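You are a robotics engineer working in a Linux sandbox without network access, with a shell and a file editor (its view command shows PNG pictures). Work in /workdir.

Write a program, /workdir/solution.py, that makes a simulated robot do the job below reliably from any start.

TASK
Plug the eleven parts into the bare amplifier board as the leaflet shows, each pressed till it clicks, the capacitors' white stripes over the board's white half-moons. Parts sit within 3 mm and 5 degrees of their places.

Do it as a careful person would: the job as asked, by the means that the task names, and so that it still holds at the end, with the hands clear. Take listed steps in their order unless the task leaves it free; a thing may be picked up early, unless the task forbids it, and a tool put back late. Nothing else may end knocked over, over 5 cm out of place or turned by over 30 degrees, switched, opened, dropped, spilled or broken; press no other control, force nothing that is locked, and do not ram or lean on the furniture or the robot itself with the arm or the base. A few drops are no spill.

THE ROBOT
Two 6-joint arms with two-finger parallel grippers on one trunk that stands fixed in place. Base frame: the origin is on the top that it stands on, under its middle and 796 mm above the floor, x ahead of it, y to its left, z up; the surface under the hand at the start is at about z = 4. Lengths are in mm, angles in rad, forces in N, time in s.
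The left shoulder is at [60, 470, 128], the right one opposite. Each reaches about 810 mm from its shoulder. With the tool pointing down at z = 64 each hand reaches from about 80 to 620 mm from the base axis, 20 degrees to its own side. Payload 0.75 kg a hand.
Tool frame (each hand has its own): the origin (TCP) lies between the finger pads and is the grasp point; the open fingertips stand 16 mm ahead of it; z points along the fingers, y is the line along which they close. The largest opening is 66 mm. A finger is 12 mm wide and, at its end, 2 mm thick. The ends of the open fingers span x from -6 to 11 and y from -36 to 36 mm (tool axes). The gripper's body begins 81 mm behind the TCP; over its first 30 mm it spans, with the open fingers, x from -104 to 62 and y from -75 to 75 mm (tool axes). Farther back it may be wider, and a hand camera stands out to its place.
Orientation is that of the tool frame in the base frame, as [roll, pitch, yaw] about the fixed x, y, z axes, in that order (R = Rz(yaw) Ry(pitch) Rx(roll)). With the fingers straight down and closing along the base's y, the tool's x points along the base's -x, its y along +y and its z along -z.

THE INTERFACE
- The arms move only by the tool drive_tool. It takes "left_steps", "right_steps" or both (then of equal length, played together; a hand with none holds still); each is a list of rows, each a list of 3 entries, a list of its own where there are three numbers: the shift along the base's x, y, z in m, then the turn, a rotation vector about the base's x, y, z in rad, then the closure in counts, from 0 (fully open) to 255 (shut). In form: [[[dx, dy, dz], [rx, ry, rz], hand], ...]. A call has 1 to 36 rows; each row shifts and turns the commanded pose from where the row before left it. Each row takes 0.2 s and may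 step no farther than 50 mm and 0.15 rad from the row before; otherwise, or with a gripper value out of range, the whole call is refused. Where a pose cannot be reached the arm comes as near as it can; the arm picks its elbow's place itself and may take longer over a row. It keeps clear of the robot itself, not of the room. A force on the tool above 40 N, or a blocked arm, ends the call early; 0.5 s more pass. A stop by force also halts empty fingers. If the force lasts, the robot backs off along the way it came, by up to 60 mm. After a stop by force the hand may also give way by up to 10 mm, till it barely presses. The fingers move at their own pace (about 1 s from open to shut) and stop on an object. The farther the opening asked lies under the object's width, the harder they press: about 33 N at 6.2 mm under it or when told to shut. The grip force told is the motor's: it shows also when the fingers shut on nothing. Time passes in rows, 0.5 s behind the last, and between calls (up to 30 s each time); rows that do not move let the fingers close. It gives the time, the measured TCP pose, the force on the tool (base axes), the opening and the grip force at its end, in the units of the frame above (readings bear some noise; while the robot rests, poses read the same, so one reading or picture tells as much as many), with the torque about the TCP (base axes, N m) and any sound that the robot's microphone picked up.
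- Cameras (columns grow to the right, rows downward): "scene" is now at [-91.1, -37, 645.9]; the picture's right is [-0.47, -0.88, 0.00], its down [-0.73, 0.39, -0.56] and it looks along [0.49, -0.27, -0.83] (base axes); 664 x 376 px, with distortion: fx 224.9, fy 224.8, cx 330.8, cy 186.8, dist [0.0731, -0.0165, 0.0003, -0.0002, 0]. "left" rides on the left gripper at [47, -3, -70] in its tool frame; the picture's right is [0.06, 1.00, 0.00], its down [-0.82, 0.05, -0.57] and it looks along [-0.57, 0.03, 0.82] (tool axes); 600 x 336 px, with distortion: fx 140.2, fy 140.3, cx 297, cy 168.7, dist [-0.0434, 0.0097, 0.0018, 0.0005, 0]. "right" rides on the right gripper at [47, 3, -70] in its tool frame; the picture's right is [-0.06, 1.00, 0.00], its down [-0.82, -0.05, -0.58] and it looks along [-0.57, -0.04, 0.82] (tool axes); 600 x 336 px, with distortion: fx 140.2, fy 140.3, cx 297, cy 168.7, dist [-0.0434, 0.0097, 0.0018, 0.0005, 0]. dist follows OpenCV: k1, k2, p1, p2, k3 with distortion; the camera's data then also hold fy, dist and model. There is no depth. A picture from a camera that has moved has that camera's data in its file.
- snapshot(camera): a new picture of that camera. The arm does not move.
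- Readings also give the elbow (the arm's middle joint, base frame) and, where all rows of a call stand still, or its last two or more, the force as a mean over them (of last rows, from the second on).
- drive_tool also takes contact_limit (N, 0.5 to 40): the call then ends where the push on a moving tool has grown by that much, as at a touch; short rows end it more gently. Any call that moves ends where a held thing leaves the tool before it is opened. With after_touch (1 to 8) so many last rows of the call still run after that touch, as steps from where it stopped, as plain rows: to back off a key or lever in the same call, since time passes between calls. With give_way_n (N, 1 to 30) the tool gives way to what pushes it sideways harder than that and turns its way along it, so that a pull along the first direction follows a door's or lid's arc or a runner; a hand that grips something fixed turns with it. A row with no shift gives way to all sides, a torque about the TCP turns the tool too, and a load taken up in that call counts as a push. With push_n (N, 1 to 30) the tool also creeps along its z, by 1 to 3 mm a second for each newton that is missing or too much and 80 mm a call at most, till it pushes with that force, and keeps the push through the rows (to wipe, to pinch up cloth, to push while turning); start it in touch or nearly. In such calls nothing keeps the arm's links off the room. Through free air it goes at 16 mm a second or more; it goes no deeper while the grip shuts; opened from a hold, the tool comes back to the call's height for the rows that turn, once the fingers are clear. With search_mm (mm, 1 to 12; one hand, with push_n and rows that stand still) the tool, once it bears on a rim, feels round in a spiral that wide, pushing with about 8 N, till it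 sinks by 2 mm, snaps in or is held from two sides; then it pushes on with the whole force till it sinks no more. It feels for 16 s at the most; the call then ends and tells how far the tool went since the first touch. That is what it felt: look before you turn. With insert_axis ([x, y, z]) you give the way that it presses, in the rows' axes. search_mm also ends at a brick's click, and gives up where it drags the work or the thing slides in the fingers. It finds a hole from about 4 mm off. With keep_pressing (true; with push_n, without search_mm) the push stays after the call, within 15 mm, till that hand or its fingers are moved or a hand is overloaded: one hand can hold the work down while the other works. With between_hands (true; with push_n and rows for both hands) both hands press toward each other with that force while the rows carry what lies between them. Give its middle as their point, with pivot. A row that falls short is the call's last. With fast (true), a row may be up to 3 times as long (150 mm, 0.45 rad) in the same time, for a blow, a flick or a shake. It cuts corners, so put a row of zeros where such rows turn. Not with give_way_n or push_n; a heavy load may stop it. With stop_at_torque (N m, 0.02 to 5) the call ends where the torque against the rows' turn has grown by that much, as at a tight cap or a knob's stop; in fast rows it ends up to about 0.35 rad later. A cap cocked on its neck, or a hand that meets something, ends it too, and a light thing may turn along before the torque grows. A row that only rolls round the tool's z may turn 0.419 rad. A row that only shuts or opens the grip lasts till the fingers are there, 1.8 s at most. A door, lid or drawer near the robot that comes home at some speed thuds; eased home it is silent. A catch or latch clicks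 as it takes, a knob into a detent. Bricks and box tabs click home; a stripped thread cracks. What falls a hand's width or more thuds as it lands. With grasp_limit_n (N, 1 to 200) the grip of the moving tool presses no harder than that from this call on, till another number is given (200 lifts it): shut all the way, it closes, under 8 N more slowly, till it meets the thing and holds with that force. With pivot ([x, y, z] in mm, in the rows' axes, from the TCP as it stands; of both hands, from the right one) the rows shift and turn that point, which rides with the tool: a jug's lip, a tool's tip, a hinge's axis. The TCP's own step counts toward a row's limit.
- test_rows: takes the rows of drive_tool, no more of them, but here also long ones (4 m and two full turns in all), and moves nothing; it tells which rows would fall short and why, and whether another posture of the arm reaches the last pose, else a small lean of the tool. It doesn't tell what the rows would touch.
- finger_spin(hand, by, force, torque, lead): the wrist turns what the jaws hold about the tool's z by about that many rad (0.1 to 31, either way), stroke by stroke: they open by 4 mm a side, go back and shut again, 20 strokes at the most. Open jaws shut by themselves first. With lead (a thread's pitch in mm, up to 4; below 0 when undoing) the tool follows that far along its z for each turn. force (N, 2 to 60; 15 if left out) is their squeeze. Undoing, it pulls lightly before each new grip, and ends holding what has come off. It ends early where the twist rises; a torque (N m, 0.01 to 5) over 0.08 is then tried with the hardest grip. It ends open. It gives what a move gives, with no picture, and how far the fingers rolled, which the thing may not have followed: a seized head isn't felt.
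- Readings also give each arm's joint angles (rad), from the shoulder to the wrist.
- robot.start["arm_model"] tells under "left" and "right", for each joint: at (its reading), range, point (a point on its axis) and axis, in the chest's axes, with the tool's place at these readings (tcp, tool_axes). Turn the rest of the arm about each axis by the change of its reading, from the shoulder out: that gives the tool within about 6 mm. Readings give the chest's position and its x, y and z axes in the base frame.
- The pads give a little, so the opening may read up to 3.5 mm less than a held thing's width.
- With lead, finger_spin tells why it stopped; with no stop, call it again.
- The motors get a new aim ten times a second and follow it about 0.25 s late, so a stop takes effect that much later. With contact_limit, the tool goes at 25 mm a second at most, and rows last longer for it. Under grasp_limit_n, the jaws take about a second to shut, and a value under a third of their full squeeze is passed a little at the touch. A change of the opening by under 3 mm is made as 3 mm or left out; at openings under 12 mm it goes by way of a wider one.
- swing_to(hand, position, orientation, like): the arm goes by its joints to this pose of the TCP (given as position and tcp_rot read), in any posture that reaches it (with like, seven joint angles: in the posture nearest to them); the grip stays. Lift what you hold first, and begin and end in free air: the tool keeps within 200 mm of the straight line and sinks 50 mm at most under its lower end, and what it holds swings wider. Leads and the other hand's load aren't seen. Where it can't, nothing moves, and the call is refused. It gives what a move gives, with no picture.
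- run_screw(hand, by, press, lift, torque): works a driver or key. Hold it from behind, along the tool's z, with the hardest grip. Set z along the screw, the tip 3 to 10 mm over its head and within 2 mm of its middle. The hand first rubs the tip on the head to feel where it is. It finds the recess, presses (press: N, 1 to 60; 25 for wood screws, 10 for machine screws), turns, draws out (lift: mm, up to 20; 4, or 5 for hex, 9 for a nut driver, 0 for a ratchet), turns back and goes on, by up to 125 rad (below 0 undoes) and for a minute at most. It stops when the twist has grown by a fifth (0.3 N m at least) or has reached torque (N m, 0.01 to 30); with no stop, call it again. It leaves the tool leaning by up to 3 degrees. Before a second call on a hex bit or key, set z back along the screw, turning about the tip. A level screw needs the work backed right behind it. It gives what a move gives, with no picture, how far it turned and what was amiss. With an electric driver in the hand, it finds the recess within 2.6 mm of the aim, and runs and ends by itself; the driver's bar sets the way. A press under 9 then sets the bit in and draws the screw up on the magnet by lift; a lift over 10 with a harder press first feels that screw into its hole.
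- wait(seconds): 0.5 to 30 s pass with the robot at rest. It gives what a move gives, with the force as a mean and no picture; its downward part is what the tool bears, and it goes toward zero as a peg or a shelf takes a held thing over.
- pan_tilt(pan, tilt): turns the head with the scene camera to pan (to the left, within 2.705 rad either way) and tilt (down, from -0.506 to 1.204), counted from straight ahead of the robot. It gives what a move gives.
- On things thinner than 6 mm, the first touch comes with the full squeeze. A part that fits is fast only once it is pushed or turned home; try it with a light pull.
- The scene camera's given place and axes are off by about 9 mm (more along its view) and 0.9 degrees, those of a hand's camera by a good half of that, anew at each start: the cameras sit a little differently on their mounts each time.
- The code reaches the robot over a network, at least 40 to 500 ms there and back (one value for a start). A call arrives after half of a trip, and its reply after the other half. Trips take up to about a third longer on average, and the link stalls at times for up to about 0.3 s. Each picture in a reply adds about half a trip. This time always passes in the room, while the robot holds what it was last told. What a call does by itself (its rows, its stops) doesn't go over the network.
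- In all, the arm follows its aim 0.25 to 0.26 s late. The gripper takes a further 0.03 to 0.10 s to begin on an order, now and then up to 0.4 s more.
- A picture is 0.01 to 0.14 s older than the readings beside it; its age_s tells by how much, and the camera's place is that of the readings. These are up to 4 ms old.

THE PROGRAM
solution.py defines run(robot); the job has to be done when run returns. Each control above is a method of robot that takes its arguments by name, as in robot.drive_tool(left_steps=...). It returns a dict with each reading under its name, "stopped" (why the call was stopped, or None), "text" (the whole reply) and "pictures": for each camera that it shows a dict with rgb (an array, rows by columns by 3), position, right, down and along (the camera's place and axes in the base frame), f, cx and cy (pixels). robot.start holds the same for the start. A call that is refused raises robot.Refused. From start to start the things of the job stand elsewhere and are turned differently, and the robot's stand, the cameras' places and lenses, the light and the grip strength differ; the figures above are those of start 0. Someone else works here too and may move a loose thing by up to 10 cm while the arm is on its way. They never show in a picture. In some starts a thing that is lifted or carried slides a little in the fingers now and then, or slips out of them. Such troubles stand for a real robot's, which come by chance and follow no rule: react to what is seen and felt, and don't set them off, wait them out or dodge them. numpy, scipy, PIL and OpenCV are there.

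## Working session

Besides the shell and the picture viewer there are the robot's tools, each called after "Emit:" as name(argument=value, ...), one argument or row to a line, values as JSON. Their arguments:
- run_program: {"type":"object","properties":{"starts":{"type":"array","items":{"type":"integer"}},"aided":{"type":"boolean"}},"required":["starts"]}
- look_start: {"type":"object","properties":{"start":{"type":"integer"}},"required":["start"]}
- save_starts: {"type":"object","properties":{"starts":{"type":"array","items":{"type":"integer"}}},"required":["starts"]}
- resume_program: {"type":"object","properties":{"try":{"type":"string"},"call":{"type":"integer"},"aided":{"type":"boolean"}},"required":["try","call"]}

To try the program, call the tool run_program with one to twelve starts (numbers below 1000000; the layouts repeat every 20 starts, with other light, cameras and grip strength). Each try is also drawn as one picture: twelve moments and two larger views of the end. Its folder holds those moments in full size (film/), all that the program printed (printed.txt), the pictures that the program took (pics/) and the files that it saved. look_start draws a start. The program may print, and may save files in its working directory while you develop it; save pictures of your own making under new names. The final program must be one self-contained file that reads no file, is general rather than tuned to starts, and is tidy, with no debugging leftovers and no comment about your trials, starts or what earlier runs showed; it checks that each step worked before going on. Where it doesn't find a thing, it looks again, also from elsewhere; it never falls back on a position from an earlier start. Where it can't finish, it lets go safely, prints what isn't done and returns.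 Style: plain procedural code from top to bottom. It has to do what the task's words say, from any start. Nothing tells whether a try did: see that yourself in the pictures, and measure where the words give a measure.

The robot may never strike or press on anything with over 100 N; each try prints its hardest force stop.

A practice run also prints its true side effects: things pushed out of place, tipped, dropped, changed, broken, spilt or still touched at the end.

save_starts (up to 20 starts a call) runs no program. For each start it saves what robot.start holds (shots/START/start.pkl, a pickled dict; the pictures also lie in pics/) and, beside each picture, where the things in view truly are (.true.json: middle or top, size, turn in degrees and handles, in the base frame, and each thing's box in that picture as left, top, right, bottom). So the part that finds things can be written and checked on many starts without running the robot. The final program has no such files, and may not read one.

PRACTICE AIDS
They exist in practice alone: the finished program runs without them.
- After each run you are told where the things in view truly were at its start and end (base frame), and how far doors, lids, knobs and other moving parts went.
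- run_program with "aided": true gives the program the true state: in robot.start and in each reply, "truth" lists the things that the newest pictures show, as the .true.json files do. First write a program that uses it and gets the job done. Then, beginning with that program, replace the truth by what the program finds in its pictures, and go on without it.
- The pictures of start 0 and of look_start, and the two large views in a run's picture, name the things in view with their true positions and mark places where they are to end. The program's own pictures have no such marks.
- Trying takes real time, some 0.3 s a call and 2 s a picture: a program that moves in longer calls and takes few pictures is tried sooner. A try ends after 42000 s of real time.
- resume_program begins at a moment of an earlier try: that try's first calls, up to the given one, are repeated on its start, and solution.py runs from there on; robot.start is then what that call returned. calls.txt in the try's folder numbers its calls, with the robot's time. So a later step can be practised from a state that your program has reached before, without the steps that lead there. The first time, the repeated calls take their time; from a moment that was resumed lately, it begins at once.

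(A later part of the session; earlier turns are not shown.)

```bash
cd /workdir && cat src/50_find.py; cat t20.py ds.py dv.py
```

```text
# ---------------------------------------------------------------- finding the stands and the parts

# In the board's frame.
TABLE_TOP = -25.6
MAT_TOP = -21.6
MAT_FRONT = -72.0
STAND_TOP = -9.6
HALF_TURN = turn('z', 180)


def fixtures():
    return [{'shape': HOLDER, 'pose': WORLD['board']}] + WORLD['stands']


def resting_parts(but=None):
    return [part for part in WORLD['parts'] if part['pose'] is not None and part is not but]


def middle_of(part):
    return apply(part['pose'], part['shape']['middle'])


def floor_under(points):
    """The height of the table, the mat, the stands or the board under points."""
    level = WORLD['board'][2, 3] + np.where(apply(inverse(WORLD['board']), points)[..., 0] > MAT_FRONT, MAT_TOP, TABLE_TOP)
    for fixture in fixtures():
        inside = np.all(abs(apply(inverse(fixture['pose']), points)[..., :2]) < fixture['shape']['hull'].max(0)[:2], -1)
        level = np.where(inside, fixture['pose'][2, 3], level)
    return level


def parts_mask(view):
    """The pixels that the known parts cover."""
    mask = np.zeros(view['free'].shape, bool)
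    for part in WORLD['parts']:
        placed = view['tool'] @ part['in hand'] if part is ARM[view['hand']]['held'] else part['pose']
        if placed is not None:
            mask |= cover(view, apply(placed, part['shape']['hull']))
    return grown(mask, 3)


def layers(views, points, images):
    """The images' values at a grid of points, for each view that looks down on them; NaN where it does not."""
    stack = []
    for view, image in zip(views, images):
        values, shown = sample(view, points, image)
        sight = points - view['camera'][:3, 3]
        distance = np.linalg.norm(sight, axis=-1)
        shown &= (-sight[..., 2] > 0.5 * distance) & (distance < 380) & (sight @ view['camera'][:3, 2] > 0)
        values[~shown] = np.nan
        stack.append(values)
    return np.array(stack)


def typical(stack, share=0.5):
    """The value that this share of the views stays under; zero where there is none."""
    ranks = np.round(np.maximum(np.isfinite(stack).sum(0) - 1, 0) * share).astype(int)
    return np.nan_to_num(np.take_along_axis(np.sort(stack, 0), ranks[None], 0)[0])


def mosaic(views, points):
    return typical(layers(views, points, [view['rgb'] / view['white'] for view in views]))


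def patches(views, point, radius, count, others):
    """Patches from the views that show a point best, from as different sides as may be."""
    offers = []
    for view in views:
        column, row = np.round(project(view, point)).astype(int)
        sight = view['camera'][:3, 3] - point
        distance = np.linalg.norm(sight)
        if 0 <= row < view['free'].shape[0] and 0 <= column < view['free'].shape[1] and view['free'][row, column] \
                and sight[2] > 0.4 * distance:
            offers.append([distance, sight / distance, view])
    pieces = []
    while offers and len(pieces) < count:
        _, direction, view = offers.pop(int(np.argmin([offer[0] for offer in offers])))
        piece = patch(view, point, radius, others)
        if piece is not None and piece['shown'].mean() > 0.5:
            pieces.append(piece)
            for offer in offers:
                offer[0] *= 1 + 0.5 * np.exp(-np.sum((offer[1] - direction) ** 2) / 0.15)
    return pieces


def find_stand(views, colour, guess, reach):
    """The pose of a stand near a guess, or None."""
    seen = mosaic(views, plane(guess, np.arange(-reach - 70, reach + 71, 2), np.arange(-reach - 90, reach + 91, 2)))
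    best = 0.3, None
    for angle in range(-20, 21, 2):
        x, y, _ = abs(plane(turn('z', -angle), np.arange(-70, 71, 2), np.arange(-90, 91, 2))).transpose(2, 0, 1)
        top = np.array(MATERIALS[colour][0]) * np.clip(abs(x - SLOTS[1]) / 4, 0.4, 0.9)[..., None]
        model = np.where(((x < STAND_SIZE[0]) & (y < STAND_SIZE[1]))[..., None], top, (0.68, 0.66, 0.62))
        weights = ((x < STAND_SIZE[0] + 6) & (y < STAND_SIZE[1] + 8)).astype(np.float32)
        scores = cv2.matchTemplate(seen, model.astype(np.float32), cv2.TM_CCOEFF_NORMED, mask=weights)
        _, score, _, (column, row) = cv2.minMaxLoc(np.nan_to_num(scores, posinf=0))
        if score > best[0]:
            best = score, guess @ shift(2 * row - reach, 2 * column - reach) @ turn('z', angle)
    WORLD['score'] = best[0]
    if best[1] is None:
        return None
    pieces = patches(views, best[1][:3, 3], 100, 4, fixtures()[:1])
    return match(pieces, STANDS[colour], best[1], (4, 4, 0.1, 1e-4, 1e-4, 0.05), (2, 1, 0.5, 0, 0))[0]


def unlikeness(colours, material):
    """The squared distance of colours from a material's, in units of what is usual."""
    base, dimmest, brightest = MATERIALS[material]
    base = np.float32(base)
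    lit = np.clip(colours @ base / (base @ base), dimmest, brightest)
    return ((colours - lit[..., None] * base) ** 2).sum(-1) / (0.05 + 0.1 * lit * base.max()) ** 2


def likeness(view, material):
    """How much each pixel looks like a material. The cooler's metal is known by the ripple of its fins."""
    colours = view['rgb'] / view['white']
    if material != 'metal':
        return np.exp(-unlikeness(colours, material))
    grey = colours.max(2)
    ripple = cv2.morphologyEx(grey, cv2.MORPH_CLOSE, np.ones((3, 3), np.uint8)) - grey
    return cv2.blur(np.minimum(ripple * 10, 1), (3, 3)) * (grey - colours.min(2) < 0.15)


def peaks(votes, least):
    """The local maxima of a map, best first."""
    found = np.argwhere((votes == cv2.dilate(votes, np.ones((9, 9), np.uint8))) & (votes > least))
    return sorted(map(tuple, found), key=lambda peak: -votes[peak])


def coloured_spots(views, form):
    """The spots on the bench that look most like a kind of part."""
    points = plane(WORLD['board'], np.arange(-220, 92, 2.0), np.arange(-340, 341, 2.0))
    points[..., 2] = floor_under(points)
    images = [likeness(view, form['key']) * ~parts_mask(view) for view in views]
    votes = np.max([typical(layers(views, points + (0, 0, height), images), 0.5) for height in (6, 13)], 0)
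    votes = cv2.GaussianBlur(votes, (0, 0), form['size'].mean() / 5)
    xx, yy, xy = (cv2.Sobel(votes, -1, dx, dy) for dx, dy in ((2, 0), (0, 2), (1, 1)))
    roundness = (-(xx + yy) - np.hypot(xx - yy, 2 * xy)) * form['size'].mean() ** 2 / 100
    return [points[peak] for peak in peaks(roundness, 0.03)]


def blocked_spots(views):
    """The spots where something stands over a slot."""
    spots = []
    for stand, x in itertools.product(WORLD['stands'], SLOTS):
        points = plane(stand['pose'], x + np.array([-5, 0, 5]), np.arange(-68, 69, 2.0))
        levels = layers(views, points, [view['rgb'].max(2) for view in views])
        depths = typical(1 - levels[:, 1] / np.maximum(levels[:, [0, 2]].min(1), 1), 0.8)
        hidden = cv2.GaussianBlur(1 - depths[None] / np.percentile(depths, 80), (0, 0), 3)
        spots += [points[1, peak[1]] for peak in peaks(hidden, 0.4)]
    return spots


def lying_attitudes(form):
    """The ways in which a part can lie on a flat top."""
    rolls = (0, 90) if len(form['turns']) > 1 else (0, 90, 180, 270)
    return [turn('y', 90) @ turn('z', roll) for roll in rolls] + [turn('y', 180)]


def laid(form, attitude_, point):
    """The pose of a part that rests in an attitude with its middle over a point."""
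    placed = shift(*point) @ attitude_ @ shift(*-form['middle'])
    return shift(z=floor_under(np.array(point, float)) - apply(placed, form['body'])[:, 2].min()) @ placed


def upright(placed):
    return placed[2, 2] > 0.95


def spreads_at(form, placed):
    """How far a resting part may be from its expected pose."""
    if upright(placed):
        return 3, 5, 0.5, 0.005, 0.005, 0.02 if form['kind'] == 'choke' else 0.1
    return 6, 6, 2, 0.1, 0.1, 0.3


def sweep(pieces, form, placed, shifts):
    """The best of these shifts of a placed shape, by how its colours stand out in the patches, and that score."""
    names = ['none'] + [solid['material'] for solid in form['solids'] for _ in solid['faces']]
    total, middle = 0, apply(placed, form['middle'])
    for piece in pieces:
        if 'gains' not in piece:
            size = len(piece['shown']) // 3 * 2 + 1
            plain = cv2.medianBlur(np.clip(piece['colours'] * 180, 0, 255).astype(np.uint8), size) / np.float32(180)
            oddness = np.log1p(((piece['colours'] - plain) ** 2).sum(2) / 0.12**2)
            usable = piece['shown'] & (piece['others'][::2, ::2] < 1 / np.linalg.norm(middle - piece['camera'][:3, 3]))
            piece['gains'] = {name: (np.minimum(oddness, 2) - np.log1p(unlikeness(piece['colours'], name)) * 1.3) * usable
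                              for name in set(names[1:])}
        labels = cast(piece, form, placed)[1][::2, ::2]
        scores = sum(cv2.filter2D(gains, -1, (np.array(names) == name)[labels].astype(np.float32),
                                  borderType=cv2.BORDER_CONSTANT) for name, gains in piece['gains'].items())
        local = apply(inverse(piece['camera']), np.r_[[middle], middle + shifts])
        flat = local[:, 1::-1] / local[:, 2:] / piece['pitch']
        total += map_coordinates(scores, (flat[1:] - flat[0]).T + len(scores) // 2, order=1) / max((labels > 0).sum(), 1)
    return shift(*shifts[np.argmax(total)]) @ placed, total.max() / len(pieces)


def guesses(views, form, point, others, reach=18):
    """The rough poses that a part near a point may have, each with its score, best first."""
    point = np.r_[point[:2], floor_under(point)]
    pieces = patches(views, point + (0, 0, 9), np.linalg.norm(form['size']) / 2 + reach, 3, others)
    if not pieces:
        return []
    steps = np.arange(-reach, reach + 1, 1.5)
    spots = point + corners(steps, steps, [0])
    spots[:, 2] = floor_under(spots)
    found = [sweep(pieces, form, laid(form, turn('z', yaw) @ attitude_, point), spots - point)
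             for attitude_ in lying_attitudes(form) for yaw in range(0, 360, 20)]
    for stand, x, angle in itertools.product(WORLD['stands'], SLOTS, (0,) if len(form['turns']) > 1 else (0, 180)):
        local = apply(inverse(stand['pose']), point)
        if abs(local[0] - x) < reach and abs(local[1]) < STAND_SIZE[1] + 10:
            placed, score = sweep(pieces, form, stand['pose'] @ shift(x, local[1]) @ turn('z', angle),
                                  corners((-1.5, 0, 1.5), steps, [0]) @ stand['pose'][:3, :3].T)
            found.append((placed, score + 0.1))
    return sorted(found, key=lambda entry: -entry[1])


def recognise(views, form, rough, others):
    """Fits a part from rough poses. Gives each fit with its verdict, best first."""
    middle = apply(rough[0], form['middle'])
    pieces = patches(views, middle, np.linalg.norm(form['size']) / 2 + 8, 5, others)
    tries = [(guess, guess, None) for guess in rough]
    for count, blurs in ((20, (1, 0.5)), (7, (0.5, 0, 0, 0))):
        tries = [(guess, *match(pieces, form, guess, spreads_at(form, guess), blurs, placed))
                 for guess, placed, _ in tries[:count]]
        tries.sort(key=lambda entry: -entry[2][0] * (1.05 if upright(entry[0]) else 1))
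    return [entry[1:] for entry in tries]


def merit(form, placed, verdict):
    """How convincing a fit is; a true one comes to about one or more."""
    x, y, _ = apply(inverse(WORLD['board']) @ placed, form['middle'])
    gain, misfit = verdict[:2] / max(verdict[2], 100)
    unusual = x < -170 or x > 82 or abs(y) > 280
    return (gain - max(0, misfit - 0.6) - 0.4 * unusual) / (1.0 if form['kind'] == 'cooler' else 2.3)


def difference(form, first, second):
    """How far apart two poses of a part are, in mm and in rad, allowing for its symmetry."""
    distance = np.linalg.norm(apply(first, form['middle']) - apply(second, form['middle']))
    return distance, min(np.linalg.norm(twist(inverse(first) @ second @ turn('z', angle))[3:]) for angle in form['turns'])


def adopt(part, fits):
    """Takes the best fit as a part's pose, and notes whether the other ways round fit clearly worse."""
    form, (placed, verdict) = part['shape'], fits[0]
    rivals = [other[0] for rival, other in fits if difference(form, placed, rival)[1] > 0.6
              and upright(rival) >= upright(placed)]
    part.update(pose=placed, merit=merit(form, placed, verdict), sure=max(rivals, default=0) < 0.97 * verdict[0])


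def search(views):
    """Finds, in these pictures, the parts whose place is not known."""
    for part in WORLD['parts']:
        if part['pose'] is not None:
            continue
        form, others = part['shape'], fixtures() + resting_parts()
        spots = coloured_spots(views, form)[:14 if form['key'] == 'black' else 4]
        spots = (blocked_spots(views) if form['key'] in ('black', 'metal') else []) + spots
        taken = [middle_of(other) for other in resting_parts()] + part['not at']
        best = 0.75, None
        for spot in spots:
            if any(np.hypot(*(spot - place)[:2]) < 11 for place in taken):
                continue
            rough = guesses(views, form, spot, others)
            if not rough or rough[0][1] < 0.1:
                continue
            fits = recognise(views, form, [placed for placed, _ in rough], others)
            middle = apply(fits[0][0], form['middle'])
            if all(np.hypot(*(middle - place)[:2]) > 11 for place in taken) and merit(form, *fits[0]) > best[0]:
                best = merit(form, *fits[0]), fits
                if best[0] > 1.12:
                    break
        if best[1] is not None:
            adopt(part, best[1])


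# ---------------------------------------------------------------- what else is on the bench

LEAFLET_FOOT = 82.0
LEAFLET_LEAN = 20.0


def find_leaflet(views):
    """The frame of the leaflet's foot: that of the leaning plane on which the pictures agree best."""
    greys = [view['rgb'].mean(2).astype(np.float32) for view in views]
    best = 0.3, WORLD['board'] @ shift(LEAFLET_FOOT - 10, 0, MAT_TOP)
    for offset, yaw in itertools.product(range(-24, 25, 2), range(-4, 5, 2)):
        foot = WORLD['board'] @ shift(LEAFLET_FOOT + offset, 70, MAT_TOP) @ turn('z', yaw)
        stack = layers(views, plane(foot @ turn('y', LEAFLET_LEAN - 90), np.arange(8, 130, 3), np.arange(-190, 190, 3)), greys)
        details = np.array([layer - cv2.GaussianBlur(layer, (7, 7), 2.5) for layer in stack])
        known = np.isfinite(details)
        details = np.where(known, details, 0)
        agreement = (details.sum(0) ** 2 - (details**2).sum(0)).sum() / ((known.sum(0) - 1) * (details**2).sum(0) + 1e-9).sum()
        if agreement > best[0]:
            best = agreement, foot
    WORLD['score'] = best[0]
    return best[1]


def map_points():
    return plane(shift(*MAP_ORIGIN), np.arange(MAP_SHAPE[0]) * CELL, np.arange(MAP_SHAPE[1]) * CELL)


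def bench_map(views):
    """The heights of the bench and of what lies about on it. Without pictures, all of it counts as crowded."""
    points = map_points()
    heights = points[..., 2] = floor_under(points)
    x, y, _ = np.moveaxis(apply(inverse(WORLD['board']), points), -1, 0)
    clutter = np.full(MAP_SHAPE, 55.0)
    if views:
        views = [dict(view, free=view['free'] & ~parts_mask(view)) for view in views]
        seen = mosaic(views, points + (0, 0, 3))
        odd = (np.ptp(seen, axis=2) > 0.17) | (seen.max(2) < 0.4)
        odd &= ~grown(heights > WORLD['board'][2, 3] + MAT_TOP + 1, 6)
        for part in resting_parts():
            odd &= np.hypot(*np.moveaxis(points - middle_of(part), -1, 0)[:2]) > np.linalg.norm(part['shape']['size']) / 2
        thin, wide = (grown(~grown(~odd, pixels), pixels + spare) for pixels, spare in ((1, 1), (7, 6)))
        _, labels, boxes, _ = cv2.connectedComponentsWithStats(thin.astype(np.uint8))
        thin &= (boxes[:, 2:4].max(1) * CELL > 27)[labels]
        clutter = np.where(wide | (x > 90) | (abs(y) > 345), 55, np.where(thin, np.where(abs(y) > 290, 45, 16), 0))
    slope = apply(inverse(WORLD['leaflet']), points)[..., 0] / np.tan(np.radians(LEAFLET_LEAN))
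    return np.maximum(np.maximum(heights, clutter), np.minimum(slope + 4, 300) * (abs(y - 70) < 240)).astype(np.float32)


def height_map(but=None):
    """The heights of the bench, the stands, the board and the parts at rest."""
    heights = WORLD['bench'].copy()
    for thing in fixtures() + resting_parts(but):
        raise_map(heights, apply(thing['pose'], thing['shape']['hull']))
    return heights


# ---------------------------------------------------------------- looking round

# Where each hand looks, in the board's frame, and its yaw and pitch.
SURVEY = {'right': ((-100, -60, 30, -10), (-110, -220, -30, 0), (-20, -150, 0, -25), (10, -240, -80, 0), (0, -170, 70, -20)),
          'left': ((-120, 120, -60, -15), (-130, 230, 10, 10), (-80, 170, 60, -10), (-20, 250, 0, -20),
                   (-10, 130, -20, -25), (30, 130, -80, -20), (40, 210, -90, 0), (-70, 200, -130, 0))}


def call_up(hand):
    """Makes room for a hand by parking the other one."""
    other = HANDS[1 - HANDS.index(hand)]
    if tool_pose(other)[1, 3] * SIDE[other] < 330 or tool_pose(other)[2, 3] < 200:
        park(other)


def survey(hand):
    """Takes pictures all over a hand's half of the bench."""
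    call_up(hand)
    views = []
    for x, y, yaw, pitch in SURVEY[hand]:
        goal = standpoint(hand, apply(WORLD['board'], (x, y, STAND_TOP)), attitude(yaw, pitch), 150, 22)
        if goal is not None and travel(hand, goal):
            views.append(look(hand))
    return views


def look_from(hand, point, direction):
    """Takes a close picture of a point from about this direction, or gives None."""
    options = list(itertools.product(range(-180, 180, 30), (-35, -15, 5, 30), (12, 30), (110, 125, 145, 175, 220)))
    goals = np.array([aimed(hand, point, distance, attitude(yaw, pitch), drop) for yaw, pitch, drop, distance in options])
    joints = joints_for(hand, goals)
    distances = np.array(options)[:, 3]
    sights = ((goals @ ARM[hand]['eye'])[:, :3, 3] - point) / distances[:, None]
    costs = np.linalg.norm(sights - direction / np.linalg.norm(direction), axis=1) + distances / 150 \
        + 0.05 * abs(joints - ARM[hand]['joints']).max(1)
    good = reachable(joints, 0.08) & (headroom(widened(height_map(), 10), goals, hand_points(hand)) > 16)
    call_up(hand)
    for index in [index for index in np.argsort(costs) if good[index]][:4]:
        if travel(hand, goals[index]):
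            return look(hand)
    return None


def inspect(part):
    """Looks at a part from close by till it is plain how it rests. Where it is not there, its pose becomes None."""
    form, views, point = part['shape'], [], middle_of(part)
    hand = 'left' if point[1] > WORLD['board'][1, 3] + 100 and point[1] > -70 else 'right'
    telling = part['pose'][:3, 0 if abs(part['pose'][2, 2]) > 0.7 else 2] * (1, 1, 0)
    aside = np.cross(telling, (0, 0, 1))
    for direction in (telling, -telling, aside, -aside):
        view = look_from(hand, point, direction + (0, 0, 1.3))
        views += [view] if view else []
        if len(views) < 2:
            continue
        others = fixtures() + resting_parts(part)
        rough = [placed for placed, _ in guesses(views, form, point, others, 12)]
        if rough:
            adopt(part, recognise(views, form, rough, others))
            if part['sure'] and part['merit'] > 1:
                break
    if len(views) >= 2 and part['merit'] < 0.75:
        part['pose'] = None
    return views
from t14 import *
import os
def world(n):
    views,sv,truth=setup(n); P,M=true_parts(truth)
    if os.path.exists(f'w{n}.pkl'): S.WORLD.update(pickle.load(open(f'w{n}.pkl','rb'))); S.WORLD['bench']=S.bench_map(sv); return
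    S.WORLD['leaflet']=S.find_leaflet(sv)
    for p in P:
        f=S.SHAPES[p['kind']]; q={'shape':f,'site':None,'not at':[],'failed':[]}
        S.adopt(q,S.recognise(views,f,[g[0] for g in S.guesses(views,f,p['c'],S.fixtures(),4)],S.fixtures())); S.WORLD['parts'].append(q)
    S.WORLD['bench']=S.bench_map(sv); pickle.dump(S.WORLD,open(f'w{n}.pkl','wb'))
def lean(T): return int(round(np.degrees(np.arccos(-T[2,2]))))
if __name__=='__main__':
  for n in map(int,sys.argv[1:]):
    world(n); W=S.WORLD
    for site,row in enumerate(S.SITES):
        part=[p for p in W['parts'] if p['shape']['kind']==row[0] and p['site'] is None][0]; out=[]; t=time.time()
        for step in range(5):
            pl=S.plan(part,site)
            if not np.isfinite(pl['cost']): out.append('NONE'); break
            part['in hand']=S.inverse(pl['grasp']); S.ARM[pl['hand']]['opening']=pl['width']-1.2
            d=S.destination(pl['hand'],part,pl['places'])
            out.append(f"{pl['cost']:.1f}{pl['hand'][0].upper()} w{pl['width']:.0f} {lean(part['pose']@pl['grasp'])}>{lean(d['pose']@pl['grasp'])} {d['kind']}")
            part['pose']=d['pose']
            if d['kind']=='board': break
        part['site']=site
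        if len(out)>1 or pl['cost']>2: print(n,row[0][:4],' | '.join(out),'%.0fs'%(time.time()-t),flush=True)
import pickle, sys, numpy as np, cv2
import solution as S
from dv import save, sheet
np.set_printoptions(precision=2,suppress=True,linewidth=200)
def restore(n, run='008'):
    A,W,views,truth=pickle.load(open(f'runs/{run}_start{n}/state.pkl','rb'))
    for h in S.HANDS: S.ARM[h].clear(); S.ARM[h].update(A[h])
    S.WORLD.clear(); S.WORLD.update(W)
    for h in S.HANDS: S.ARM[h]['tint']=np.ones(3,np.float32)
    for v in views: S.place_view(v)
    for h in S.HANDS: S.ARM[h]['tint']=S.tint([v for v in views if v['hand']==h and v['tag']=='cal'])
    for v in views: S.place_view(v)
    return views,truth
KINDS={'transformer':'transformer','film':'film capacitor','blue striped':'blue capacitor','tall':'tall capacitor','cooling':'cooler','choke':'choke','relay':'relay','terminal':'terminal'}
def kind(name):
    for k,v in KINDS.items():
        if k in name: return v
def true_parts(truth):
    tb=[t for t in truth if 'bare' in t['name']][0]
    T=S.shift(tb['centre'][0],tb['centre'][1],25)@S.turn('z',tb['yaw']+90)
    M=S.WORLD['board']@S.inverse(T)
    return [dict(t,tilt=t.get('tilt',0),kind=kind(t['name']),c=S.apply(M,t['centre']),dyaw=S.heading(M)) for t in truth if kind(t['name'])],M
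def rect(v,c,half=26,n=240):
    C=v['camera'][:3,3]; z=c-C; z/=np.linalg.norm(z); x=np.cross(z,[0,0,1.]); 
    x/=np.linalg.norm(x); y=np.cross(z,x)
    g=np.linspace(-half,half,n); P=c+g[None,:,None]*x+g[:,None,None]*y
    uv=S.project(v,P).astype(np.float32)
    return cv2.remap(v['rgb'],uv[...,0],uv[...,1],cv2.INTER_CUBIC)
def near(views,c,k=6):
    ok=[]
    for v in views:
        u=S.project(v,c)
        if 15<u[0]<585 and 12<u[1]<320 and v['free'][int(u[1]),int(u[0])] and S.apply(S.inverse(v['camera']),c)[2]>0: ok.append(v)
    return sorted(ok,key=lambda v:np.linalg.norm(v['camera'][:3,3]-c))[:k]
import pickle, numpy as np, cv2
from scipy.spatial.transform import Rotation as Rot
np.set_printoptions(precision=2,suppress=True,linewidth=200)
def load(run):
    L=[]
    with open(f'runs/{run}/log.pkl','rb') as f:
        while True:
            try: L.append(pickle.load(f))
            except EOFError: return L
def shots(L):
    out=[];last=None
    for i,(n,k,o) in enumerate(L):
        if 'left_position' in o: last=o
        if n=='snapshot':
            c=k['camera']; out.append(dict(i=i,hand=c,pic=o['pictures'][c],read=last))
    return out
def save(name,img,s=1):
    if s!=1: img=cv2.resize(img,None,fx=s,fy=s,interpolation=cv2.INTER_CUBIC)
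    cv2.imwrite(f'v/{name}.png',np.clip(img,0,255).astype(np.uint8)[...,::-1] if img.ndim==3 else np.clip(img,0,255).astype(np.uint8))
def sheet(ims,cols):
    h=max(i.shape[0] for i in ims); w=max(i.shape[1] for i in ims); rows=(len(ims)+cols-1)//cols
    W=np.zeros((rows*h,cols*w,3),np.uint8)
    for k,i in enumerate(ims): W[k//cols*h:k//cols*h+i.shape[0],k%cols*w:k%cols*w+i.shape[1]]=np.clip(i,0,255)
    return W
def camT(pic):
    T=np.eye(4); T[:3,:3]=Rot.from_matrix(np.c_[pic['right'],pic['down'],pic['along']]).as_matrix(); T[:3,3]=pic['position']; return T
def toolT(r,h):
    T=np.eye(4); T[:3,:3]=Rot.from_euler('xyz',r[h+'_tcp_rot']).as_matrix(); T[:3,3]=r[h+'_position']; return T
def proj(pic,T,P):
    Q=(P-T[:3,3])@T[:3,:3]; z=np.maximum(Q[...,2],1e-3); x=Q[...,0]/z; y=Q[...,1]/z
    k1,k2,p1,p2,k3=pic['dist']; r2=np.minimum(x*x+y*y,12); s=1+r2*(k1+r2*(k2+r2*k3))
    return np.stack([pic['f']*(x*s+2*p1*x*y+p2*(r2+2*x*x))+pic['cx'],pic['fy']*(y*s+p1*(r2+2*y*y)+2*p2*x*y)+pic['cy']],-1)
def ortho(pic,T,x0,x1,y0,y1,z,res):
    X,Y=np.meshgrid(np.arange(x1,x0,-res),np.arange(y1,y0,-res),indexing='ij')
    uv=proj(pic,T,np.stack([X,Y,X*0+z],-1)).astype(np.float32)
    return cv2.remap(pic['rgb'],uv[...,0],uv[...,1],cv2.INTER_CUBIC)
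def se3(v):
    T=np.eye(4); T[:3,:3]=Rot.from_rotvec(v[3:6]).as_matrix(); T[:3,3]=v[:3]; return T
def v6(T): return np.r_[T[:3,3],Rot.from_matrix(T[:3,:3]).as_rotvec()]
```

View /workdir/start0/pics/000_scene.png

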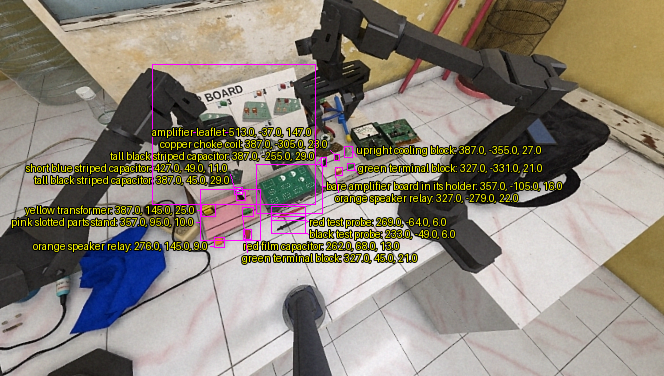

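```bash
cd /workdir && cat exp2.py exp_head.py t13.py t14.py; ls runs runs/007_start12 runs/008_start24; head -c 1500 runs/007_start12/calls.txt
```

```text
def run(robot):
    robot = Logged(robot)
    start_up(robot)
    np.set_printoptions(precision=2, suppress=True, linewidth=200)
    for hand in HANDS:
        goal = shift(210, 350 * SIDE[hand], 230) @ DOWN
        r = read(robot.swing_to(hand=hand, position=goal[:3, 3].tolist(), orientation=Rotation.from_matrix(goal[:3, :3]).as_euler('xyz').tolist()))
        print(r['text'].split('clock')[0], r[hand + '_position'], r[hand + '_tcp_rot'])
        ARM[hand]['aim'] = backward(hand, goal)
    rough = WORLD['board'] = find_board()
    truth = robot.snapshot(camera='scene')['truth']
    parts = [t for t in truth if any(k in t['name'] for k in ('transformer', 'capacitor', 'cooling', 'choke', 'relay', 'terminal'))]
    tb = np.array([t for t in truth if 'bare' in t['name']][0]['centre'])
    print(len(parts))
    sightings, views = [], []
    for hand in ('right', 'left'):
        v = calibrate_hand(hand, sightings, rough)
        print(hand, len(sightings), twist(WORLD['board']), np.degrees(ARM[hand]['errors'][:6]), ARM[hand]['bias'] * 1000)
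        views += [dict(x, tag='cal') for x in v]
        B = WORLD['board']
        for (x, y), a in {'right': (((0, -200), (0, -10, 0)), ((0, -200), (-70, -10, 0)), ((-110, -100), (40, -15, 0)), ((-90, 60), (70, -25, 0))),
                          'left': (((0, 200), (0, -10, 0)), ((0, 180), (-80, -15, 0)), ((-100, 200), (20, -5, 0)), ((-90, 110), (-60, -25, 0)))}[hand]:
            g = standpoint(hand, apply(B, (x, y, -10)), attitude(*a), 190, 25)
            if g is not None and travel(hand, g):
                views.append(dict(look(hand), tag='survey'))
        for t in parts:
            c = np.array(t['centre']) - tb; c[2] = t['centre'][2] - 25; c = B[:3, 3] + c
            if (c[1] > B[1, 3]) != (hand == 'left'): continue
            if t['tilt'] < 5 and ('relay' in t['name'] or 'terminal' in t['name']) and hand == 'left': continue
            for a in ((0, -5, 0), (-85 * SIDE[hand], -15, 0)):
                g = standpoint(hand, c, attitude(*a), 115, 8, 14)
                if g is not None and travel(hand, g):
                    views.append(dict(look(hand), tag=t['name']))
        if hand == 'right':
            rng = np.random.default_rng(1)
            for k in range(6):
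                g = shift(rng.uniform(290, 340), rng.uniform(-300, -60), 85) @ attitude(rng.choice([0, 90]), rng.choice([0, -30]))
                travel(hand, shift(z=30) @ g)
                follow(hand, line(hand, shift(z=4) @ g), 10)
                out = []
                for _ in range(5):
                    ch = landing(hand, g, TIP) * [0, 0, 0, 1, 1, 1]; m = jacobian(hand, TIP) @ ch
                    out.append(np.r_[m[:2], m[5] * 57].round(2).tolist())
                    ch[5] *= abs(m[5]) > 0.004
                    if np.hypot(*m[:2]) < 0.25: break
                    inch(hand, ch * 0.9)
                inch(hand, landing(hand, g, TIP) * [0, 1, 0, 0, 0, 0], 3)
                print(out, '->', miss(hand, g))
            print('bias', ARM[hand]['bias'] * 1000)
            r = follow(hand, line(hand, shift(z=40) @ g), 10, contact_limit=0.5); print(r['stopped'])
            for z in (60, 30, 60, 30): follow(hand, line(hand, shift(z=z) @ g), 20); print('bias', ARM[hand]['bias'] * 1000)
        park(hand)
    solve_arms(sightings, rough)
    for v in views: v.pop('free')
    pickle.dump((ARM, {k: v for k, v in WORLD.items() if k != 'robot'}, views, truth), open('state.pkl', 'wb'))




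def height_map():
    h = np.full(MAP_SHAPE, 0, np.float32)
    if 'board' in WORLD:
        grid = plane(inverse(WORLD['board']), np.arange(MAP_SHAPE[0]) * CELL, np.arange(MAP_SHAPE[1]) * CELL + MAP_ORIGIN[1])
        h[grid[..., 0] > -75] = 45
        h = np.maximum(h, np.minimum((grid[..., 0] - 75) * 2, 300)).astype(np.float32)
    return h


def start_up(robot):
    WORLD.update(robot=robot)
    read(robot.start)
    for hand in HANDS:
        ARM[hand].update(errors=np.zeros(len(ARM_ERRORS)), eye=CAMERA_MOUNTS[hand], closure=0, held=None,
                         aim=ARM[hand]['joints'].copy(), lead=np.zeros(6), bias=np.zeros(6))



def say(tag, reply, hand='right'):
    t = reply['text']; extra = [l for l in t.split('\n') if not l.startswith(('left', 'right', 'chest', 'head', 'clock'))]
    T = inverse(WORLD['board']) @ tool_pose(hand)
    print(tag, round(reply['clock'], 1), 'tip', apply(T, TIP).round(1), 'F', ARM[hand]['force'], 'op', ARM[hand]['opening'], reply[hand + '_finger_force'], reply['stopped'], extra)


def miss(hand, goal):
    T = tool_pose(hand)
    return np.r_[apply(T, TIP) - apply(goal, TIP), np.degrees(twist(T @ inverse(goal))[3:])]


from ds import *
import time
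def setup(n,tags=('cal','survey')):
    views,truth=restore(n); S.WORLD.update(stands=[],parts=[])
    sv=[v for v in views if v['tag'] in tags]
    for col,y in (('pink',200),('white',-200)):
        t=time.time(); T=S.find_stand(sv,col,S.WORLD['board']@S.shift(0,y,S.STAND_TOP),100)
        S.WORLD['stands'].append(dict(shape=S.STANDS[col],pose=T)); S.WORLD[col]=(S.WORLD['score'],time.time()-t)
    return views,sv,truth
if __name__=='__main__':
  for n in (24,31,40,22,43,28):
    views,sv,truth=setup(n); P,M=true_parts(truth)
    print(n,[(np.array(S.WORLD[c]),S.twist(S.inverse(S.WORLD['board'])@s['pose'])[[0,1,2,5]]*[1,1,1,57.3]) for c,s in zip(('pink','white'),S.WORLD['stands'])])
    print('   ',[(S.apply(S.inverse(S.WORLD['board'])@M,t['centre'])[:2],t['yaw']) for t in truth if 'stand' in t['name']])
    out=[]
    for k,f in S.SHAPES.items():
        C=S.candidates(sv,f,12)
        for p in P:
            if p['kind']==k:
                d=[np.hypot(*(c-p['c'])[:2]) for c in C]; out.append(f"{k[:4]}{'L' if p['tilt']>5 else ''}:{int(np.argmin(d))}/{len(C)}({min(d):.0f})")
    print('   ',' '.join(out))
from t13 import *
def show(views,form,T,others,k=4,n=150):
    c=S.apply(T,form['middle']); ps=S.patches(views,c,np.linalg.norm(form['size'])/2+7,k,others); ims=[]
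    for p in ps:
        S.compare(p,form,T)
        if 'model' in p: ims+=[cv2.resize(x*210,(n,n),interpolation=cv2.INTER_CUBIC) for x in (p['colours'],p['model'])]
    return ims+[np.zeros((n,n,3))]*(2*k-len(ims))
def tell(T):
    return f"tilt {np.degrees(np.arccos(T[2,2])):.0f} zaz {np.degrees(np.arctan2(T[1,2],T[0,2])):.0f} yz {T[2,1]:.2f} hd {S.heading(T):.1f}"
if __name__=='__main__':
  ims=[]
  for n in map(int,sys.argv[1:]):
    views,sv,truth=setup(n); P,M=true_parts(truth)
    for p in P:
        f=S.SHAPES[p['kind']]; t=time.time()
        R=S.recognise(views,f,p['c']+[2,-2,0],S.fixtures())
        T,v=R[0]
        alt=[r for r in R if min(np.linalg.norm(S.twist(S.inverse(r[0])@T@S.turn('z',a))[3:]) for a in f['turns'])>0.4]
        print(n,p['kind'][:6],p['tilt'],p['yaw'],'|',tell(T),'d',(S.apply(T,f['hull']).min(0)+S.apply(T,f['hull']).max(0))/2-p['c'],'gain %.0f per %.2f mis %.2f'%(v[0],v[0]/v[2],v[1]/v[2]),'alt %.0f'%(alt[0][1][0] if alt else 0),'%.1fs'%(time.time()-t))
        ims+=show(views,f,T,S.fixtures(),3,130)
  save('a',sheet(ims,12))
runs:
002_start1
003_start12
004_start12
005_start11
005_start32
005_start4
006_start12
006_start2
006_start3
007_start12
008_start22
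008_start24
008_start28
008_start31
008_start40
008_start43

runs/007_start12:
calls.txt
film
film.png
log.pkl
pics
printed.txt
solution.py
state.pkl

runs/008_start24:
calls.txt
film
film.png
log.pkl
pics
printed.txt
solution.py
state.pkl
1 4.2 s drive_tool
2 6.6 s drive_tool
3 7.7 s pan_tilt
4 7.8 s snapshot
5 11.1 s drive_tool
6 12.3 s drive_tool
7 12.3 s snapshot
8 13.9 s drive_tool
9 14.0 s snapshot
10 16.8 s drive_tool
11 16.9 s snapshot
12 20.4 s drive_tool
13 20.5 s snapshot
14 24.4 s drive_tool
15 24.5 s snapshot
16 27.7 s drive_tool
17 27.8 s snapshot
18 32.0 s drive_tool
19 32.1 s snapshot
20 36.4 s drive_tool
21 36.5 s snapshot
22 41.0 s drive_tool
23 41.1 s snapshot
24 44.4 s drive_tool
25 44.6 s snapshot
26 46.5 s drive_tool
27 51.7 s drive_tool
28 51.8 s snapshot
29 53.2 s drive_tool
30 53.3 s snapshot
31 54.5 s drive_tool
32 55.7 s drive_tool
33 57.4 s drive_tool
34 58.6 s drive_tool
35 59.8 s drive_tool
36 59.9 s snapshot
37 61.1 s drive_tool
38 61.2 s snapshot
39 63.5 s drive_tool
40 66.0 s drive_tool
41 67.4 s drive_tool
42 67.5 s snapshot
43 68.6 s drive_tool
44 69.8 s drive_tool
45 71.0 s drive_tool
46 72.2 s drive_tool
47 73.5 s drive_tool
48 74.4 s drive_tool
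49 74.5 s snapshot
50 75.8 s drive_tool
51 77.0 s drive_tool
52 78.2 s drive_tool
53 79.4 s drive_tool
54 80.6 s drive_tool
55 81.8 s drive_tool
56 83.0 s drive_tool
57 84.2 s drive_tool
58 85.3 s drive_tool
59 86.6 s drive_tool
60 87.8 s drive_tool
61 89.0 s drive_tool
62 89.1 s snapshot
63 90.3 s drive_tool
64 91.3 s drive_tool
65 94.0 s drive_tool
66 94.0 s snapshot
67 95.3 s drive_tool
68 96.1 s drive_tool
69 98.2 s drive_tool
70 98.3 s snapshot
71 99.8 s drive_tool
72 99.8 s snapshot
73 101.1 s drive_tool
74 102.3 s drive_tool
7
```

```bash
cd /workdir && cat exp1.py; cut -c1-260 runs/007_start12/printed.txt | head -90
```

```text
def parts_mask(view):
    return np.zeros(view['free'].shape, bool)


def height_map():
    h = np.full(MAP_SHAPE, 0, np.float32)
    if 'board' in WORLD:
        grid = plane(inverse(WORLD['board']), np.arange(MAP_SHAPE[0]) * CELL, np.arange(MAP_SHAPE[1]) * CELL + MAP_ORIGIN[1])
        h[grid[..., 0] > -75] = 45
        h = np.maximum(h, np.minimum((grid[..., 0] - 75) * 2, 300)).astype(np.float32)
    return h


def start_up(robot):
    WORLD.update(robot=robot)
    read(robot.start)
    for hand in HANDS:
        ARM[hand].update(errors=np.zeros(len(ARM_ERRORS)), eye=CAMERA_MOUNTS[hand], closure=0, held=None,
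                         aim=ARM[hand]['joints'].copy(), lead=np.zeros(6), bias=np.zeros(6))



def say(tag, reply, hand='right'):
    t = reply['text']; extra = [l for l in t.split('\n') if not l.startswith(('left', 'right', 'chest', 'head', 'clock'))]
    T = inverse(WORLD['board']) @ tool_pose(hand)
    print(tag, round(reply['clock'], 1), 'tip', apply(T, TIP).round(1), 'F', ARM[hand]['force'], 'op', ARM[hand]['opening'], reply[hand + '_finger_force'], reply['stopped'], extra)


def miss(hand, goal):
    T = tool_pose(hand)
    return np.r_[apply(T, TIP) - apply(goal, TIP), np.degrees(twist(T @ inverse(goal))[3:])]


def settle(hand, goal, n=4):
    for k in range(n):
        e = miss(hand, goal); print('   miss', e.round(2), ((ARM[hand]['joints'] - joints_for(hand, goal)) * 1000).round(1))
        if np.abs(e[:2]).max() < 0.3 and abs(e[2]) < 1: break
        follow(hand, [joints_for(hand, goal)], 20, rest=1)


def run(robot):
    robot = Logged(robot)
    start_up(robot)
    for hand in HANDS:
        park(hand)
    rough = WORLD['board'] = find_board()
    sightings = []
    hand = 'right'
    calibrate_hand(hand, sightings, rough)
    print(hand, len(sightings), twist(WORLD['board']).round(3), np.degrees(ARM[hand]['errors'][:6]).round(2), ARM[hand]['bias'].round(4))
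    print(solve_arms(sightings, rough)[44:].reshape(-1, 6).round(1))
    pickle.dump((ARM, {k: v for k, v in WORLD.items() if k != 'robot'}), open('state.pkl', 'wb'))
    B = WORLD['board']
    jobs = [((-30, -226), 1, 24, 3, (0, 0), DOWN, 'rows'), ((-30, -174), 3, 19, 4, (0, 1.2), DOWN, 'push'),
            ((30, -200), 5, 16, 5, (2.0, 0), DOWN, 'search'), ((30, -250), 7, 22, 9, (0, 0), attitude(90, -30), 'push')]
    for (x, y), site, width, tipz, off, A, how in jobs:
        print('=====', SITES[site][0], how, off)
        G = shift(z=tipz) @ A @ shift(*-TIP)
        P = B @ shift(x, y, -5)
        set_opening(hand, width + 14)
        travel(hand, shift(z=55) @ P @ G); look(hand)
        follow(hand, line(hand, shift(z=22) @ P @ G), 20); look(hand)
        settle(hand, shift(z=22) @ P @ G, 2)
        follow(hand, line(hand, P @ G), 10); settle(hand, P @ G, 2); look(hand)
        say('grip', set_opening(hand, 0)); look(hand)
        inhand = inverse(tool_pose(hand)) @ P
        print('inhand', twist(G @ inhand).round(2))
        say('lift', follow(hand, line(hand, shift(z=50) @ P @ G), 15))
        G = shift(0, 0, 0) @ G
        Q = B @ shift(SITES[site][1] + off[0], SITES[site][2] + off[1], 0)
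        travel(hand, shift(z=45) @ Q @ G)
        follow(hand, line(hand, shift(z=14) @ Q @ G), 15)
        v = look(hand); f = board_in_view(v, 3)
        if f is not None:
            print('board fix', twist(inverse(B) @ v['camera'] @ inverse(f[0])).round(3), np.sqrt(np.diag(f[1])).round(3))
        follow(hand, line(hand, shift(z=9) @ Q @ G), 10); settle(hand, shift(z=9) @ Q @ G, 5); look(hand)
        if how == 'rows':
            for z in (7, 5, 3, 1, -1, -3, -6, -9, -12, -16, -20, -25):
                a = joints_for(hand, shift(z=z) @ Q @ G) + ARM[hand]['lead'] + ARM[hand]['bias']
                r = drive(hand, [a], 10, rest=2); say(z, r)
                if 'click' in r['text'] or r['stopped']: break
        else:
            say('down', follow(hand, line(hand, shift(z=5) @ Q @ G), 5))
            for n in (8, 20, 30):
                opts = dict(push_n=n, insert_axis=[0, 0, -1])
                if how == 'search': opts['search_mm'] = 4
                try: r = drive(hand, [], rest=10, **opts)
                except robot.Refused as e:
                    print('refused', e); r = drive(hand, [], rest=10, push_n=n)
                say(n, r)
                if 'click' in r['text']: break
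        look(hand)
        say('rest', drive(hand, [], rest=3))
        ARM[hand]['aim'] = ARM[hand]['aim'] if how == 'rows' else ARM[hand]['joints'].copy()
        say('open', set_opening(hand, width + 8))
        say('up', follow(hand, line(hand, shift(z=45) @ Q @ G), 15)); print(miss(hand, shift(z=45) @ Q @ G).round(1)); look(hand)
        follow(hand, line(hand, shift(z=65) @ Q @ G), 15); print(miss(hand, shift(z=65) @ Q @ G).round(1))
    park(hand)
right 8 [ 3.61384e+02 -1.03284e+02  2.21200e+01  0.00000e+00  0.00000e+00
 -5.00000e-03] [-0.93 -0.05  0.16  2.48 -1.13 -1.95] [ 0.0066 -0.0091  0.0065 -0.0142 -0.0285  0.0198]
[[-0.8  0.3 -0.1 -1.   0.6  1.1]
 [-0.1 -1.1  1.3  0.5 -1.   0.6]
 [ 0.1 -0.8 -0.7 -0.3 -0.2  0.6]
 [ 0.3  0.4  0.4 -1.8 -0.2 -1.6]
 [ 0.5 -0.  -0.4  0.1  0.1  0.3]
 [-0.9 -0.5  0.6 -0.9  1.5 -0.3]
 [ 0.3  1.7  0.2  1.6 -0.3 -1.6]
 [ 0.3  0.1 -1.5  0.4 -0.4  0.9]]
===== terminal rows (0, 0)
   miss [-1.01  1.27 -2.42  0.23 -0.12 -0.04] [  3.4   1.6   7.8   3.  -13.1   2.5]
   miss [ 1.87  0.87  3.03  0.18 -0.51 -0.07] [ 0.6 -5.9 -4.9 -1.6  1.5  2.7]
   miss [-0.5  -1.61 -0.73 -0.25  0.12  0.  ] [-1.8  0.7  2.3 -3.8  0.9  0.5]
   miss [ 1.83  0.96  2.79  0.19 -0.57 -0.  ] [ 1.2 -6.8 -3.1 -2.  -0.6  2.4]
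grip 61.1 tip [ -31.8 -226.2   -3.7] F [1.21 0.93 3.37] op 22.8 33.0 None []
inhand [ 1.85  0.16  1.69  0.   -0.01 -0.  ]
lift 63.5 tip [ -28.  -227.3   49.3] F [ 0.5 -1.  -3.1] op 22.8 32.7 None []
board fix [-0.083 -0.172  0.479 -0.     0.002  0.001] [0.274 0.496 0.25  0.004 0.002 0.001]
   miss [-0.2  -1.14 -0.67 -0.11  0.05  0.02] [-1.2 -0.5  3.3 -0.8 -0.8 -1. ]
   miss [ 0.51 -0.04 -0.87 -0.11  0.06 -0.1 ] [-0.7  3.6 -2.2 -0.7  0.8  1.3]
   miss [-0.4   0.4  -0.17  0.16 -0.25  0.19] [ 2.1 -2.7  4.8 -1.6 -7.1 -0.4]
   miss [ 0.53  0.67 -0.65  0.    0.04  0.2 ] [-0.2  3.8 -3.3  0.6 -0.  -4. ]
   miss [ 0.59 -0.78  0.1  -0.28  0.01 -0.09] [-0.7  1.6 -2.9 -3.7  5.1  2.6]
7 75.8 tip [-36.3 -62.5  12.8] F [ 2.92  3.91 -0.08] op 22.8 33.1 None []
5 77.0 tip [-36.6 -62.8  11.8] F [ 3.12  3.42 -0.21] op 22.8 33.1 None []
3 78.2 tip [-36.2 -62.4  11.3] F [2.12 2.96 2.44] op 22.8 33.2 None []
1 79.4 tip [-36.2 -62.3  11.3] F [1.13 1.87 6.75] op 22.8 33.4 None []
-1 80.6 tip [-35.8 -62.2  11.5] F [0.22 0.45 9.41] op 22.8 32.4 None []
-3 81.8 tip [-35.7 -62.   11.5] F [-0.7  -0.18 11.96] op 22.8 32.4 None []
-6 83.0 tip [-35.6 -62.   11.5] F [-2.21 -2.07 15.38] op 22.8 32.8 None []
-9 84.2 tip [-35.1 -61.3  11.1] F [-3.8  -3.66 20.4 ] op 22.8 32.7 None []
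-12 85.3 tip [-35.1 -61.2  11. ] F [-4.81 -4.63 23.24] op 22.8 33.3 None []
-16 86.6 tip [-34.1 -59.9  10.8] F [-6.17 -6.91 29.04] op 22.8 33.3 None []
-20 87.8 tip [-33.1 -59.1  10.1] F [-7.39 -8.13 32.92] op 23.0 32.5 None []
-25 89.0 tip [-31.2 -57.8   9.2] F [-7.2  -9.02 36.03] op 23.0 32.8 None []
rest 90.3 tip [-31.1 -57.7   9. ] F [-6.93 -9.26 37.09] op 23.0 32.8 None []
open 91.3 tip [-31.4 -56.9   1.8] F [-3.3  -3.68 27.56] op 32.0 0.2 None []
up 94.0 tip [-35.2 -62.8  49.5] F [ 0.8  0.  -2.9] op 32.0 0.1 None []
[ 0.8  1.2  1.5  0.5 -0.3 -0.1]
[ 0.8 -1.8  0.6 -0.5 -0.2  0.2]
===== relay push (0, 1.2)
   miss [-1.68 -1.21 -1.87  0.12  0.2   0.07] [-2.5 -1.4  9.3  4.3 -6.3 -6.1]
   miss [ 0.37 -0.52 -0.52 -0.27  0.17  0.03] [-0.5  4.3 -3.5 -2.6  4.5  0.4]
   miss [-1.6  -0.21 -0.75 -0.18  0.34  0.06] [1.7 1.6 1.  1.  4.  0.1]
   miss [ 2.53  1.67  3.55  0.43 -0.65 -0.13] [ 0.  -7.  -5.1 -0.6 -1.4  2.6]
grip 107.8 tip [ -32.4 -175.4   -3. ] F [0.09 0.61 3.52] op 17.8 33.1 None []
inhand [ 2.42  1.39  2.04  0.   -0.01 -0.  ]
lift 110.1 tip [ -28.5 -173.7   50.7] F [ 0.4  0.4 -3.3] op 17.8 33.3 None []
board fix [-0.251  0.065  0.003  0.003  0.003  0.   ] [0.657 0.464 0.216 0.004 0.005 0.002]
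   miss [ 1.04 -0.52 -1.14 -0.06 -0.04  0.19] [-1.9  2.4  0.1 -1.4 -1.9 -4.7]
   miss [ 0.95 -0.7  -1.25 -0.08 -0.08 -0.22] [-1.6  1.6  1.7 -2.1 -3.   2.9]
   miss [ 0.95  0.63  0.88  0.05 -0.03  0.03] [-0.9  1.6 -5.8 -0.   3.2 -1.4]
   miss [-0.68 -0.46 -1.02  0.04  0.02  0.01] [ 0.3 -1.4  6.1  0.7 -5.1 -0.2]
   miss [ 0.61 -0.44 -0.99 -0.09 -0.37  0.01] [ 1.2 -0.5  4.3 -6.7 -6.2  3.6]
down 122.8 tip [-36.2  23.7  11.8] F [ 0.   0.2 13.2] op 17.8 33.1 None []
8 125.4 tip [-36.2  23.7  11.8] F [0.3  1.42 9.82] op 17.8 33.0 None []
20 128.0 tip [-35.8  24.4  11.8] F [-3.44 -4.41 19.08] op 17.8 32.5 None []
30 130.6 tip [-34.3  26.3  11.2] F [-5.48 -7.43 30.52] op 17.8 32.8 None []
rest 131.9 tip [-34.3  26.4  11.1] F [-4.84 -6.45 30.14] op 17.8 33.7 None []
open 132.9 tip [-35.3  26.1   1.2] F [-2.01 -2.17 20.84] op 27.2 0.9 None []
up 135.1 tip [-35.9  19.2  25.1] F [ 0.9  0.8 -3.3] op 26.8 0.0 None []
[  0.   -4.  -23.9  -1.8   1.5   0.5]
[ -1.4  -3.  -17.3  -1.5   1.3   0.1]
===== choke search (2.0, 0)
   miss [ 1.95  1.04 -3.94 -0.53  0.21  0.19] [ 3.9 17.4 -9.9 -7.7 -0.1  4.5]
   miss [ 1.17  0.95  0.48 -0.03 -0.5   0.29] [ 3.5 -1.3 -0.1 -5.2 -6.2  1. ]
   miss [ 1.62  0.89 -0.14 -0.03  0.15 -0.07] [-0.2  6.9 -9.7  0.9  5.4  0.4]
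   miss [ 1.24 -1.33  1.83  0.01 -0.38  0.04] [-3.1 -5.5  0.9 -3.3 -1.3 -2. ]
grip 150.1 tip [  30.1 -199.2    0.6] F [-3.27 -1.54  0.73] op 14.4 33.1 None []
inhand [-0.14 -0.8  -0.58 -0.    0.    0.01]
lift 152.4 tip [  26.8 -201.1   51.5] F [ 0.3  0.  -3.6] op 14.4 33.1 None []
board fix [-0.163  0.094 -0.017  0.002 -0.    -0.   ] [0.227 0.309 0.21  0.002 0.002 0.001]
   miss [ 0.07 -0.21  1.43  0.31  0.28 -0.17] [-3.3 -3.2  0.9  7.4  0.8 -2.2]
   miss [ 1.21  1.37  1.38  0.4  -0.23 -0.17] [-0.7 -1.  -2.9  0.9 -4.1  2.1]
   miss [ 1.12  1.43  1.35  0.29 -0.28 -0.  ] [ 0.3 -0.1 -4.4 -1.1 -2.4  0.6]
   miss [ 1.02  1.31  1.35  0.3  -0.3   0.28] [ 0.4 -0.9 -3.1 -1.2 -3.2 -4.3]
   miss [ 0.52  1.    1.34  0.42  0.16 -0.05] [-2.4 -0.6 -3.5  6.8 -0.3 -3.2]
down 165.7 tip [ 2.  58.4 15.3] F [-3.5 -4.8 12.9] op 14.4 33.2 None []
8 173.2 tip [-0.3 57.4 10.5] F [1.28 1.95 9.66] op 14.4 33.4 stopped in row 10 (right hand): it sank and bears again, or is held from two sides; the commanded pose is now the measured one ['the right tool went since the first touch: [-2.7, -0.7, -4.8]', 'stopp
20 179.9 tip [-0.1 58.1  9. ] F [-2.03 -3.1   9.39] op 14.4 33.0 stopped in row 10 (right hand): it sank and bears again, or is held from two sides; the commanded pose is now the measured one ['the right tool went since the first touch: [-0.1, -0.5, -1.1]', 'h
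30 197.3 tip [-2.3 56.   8. ] F [ 0.19 -1.16  9.22] op 14.4 33.0 None ['the right tool went since the first touch: [-2.6, -2.3, -1.0]']
rest 198.6 tip [-2.3 56.   8. ] F [ -5.13 -13.95  11.88] op 14.4 32.6 None []
open 200.5 tip [-2.4 55.9  8.1] F [-1.07 -1.57 -0.7 ] op 24.4 0.1 None []
up 202.5 tip [-9.9 72.6 58.5] F [-0.5  0.2 -2.7] op 24.4 0.0 None ['heard: pop']
[-11.9  14.7   8.5   0.8  -0.3   1.2]
[-8.5  8.3  4.6  0.7 -0.2  1. ]
===== cooler push (0, 0)
   miss [-7.34  1.85  0.07  0.04 -0.27  0.11] [  6.3 -22.1  30.2   6.3 -12.2  -6. ]
   miss [-4.76  0.57 -1.98 -0.1   0.43  0.34] [ 3.1 -3.6 12.6 -1.7 -0.3 -2.2]
```

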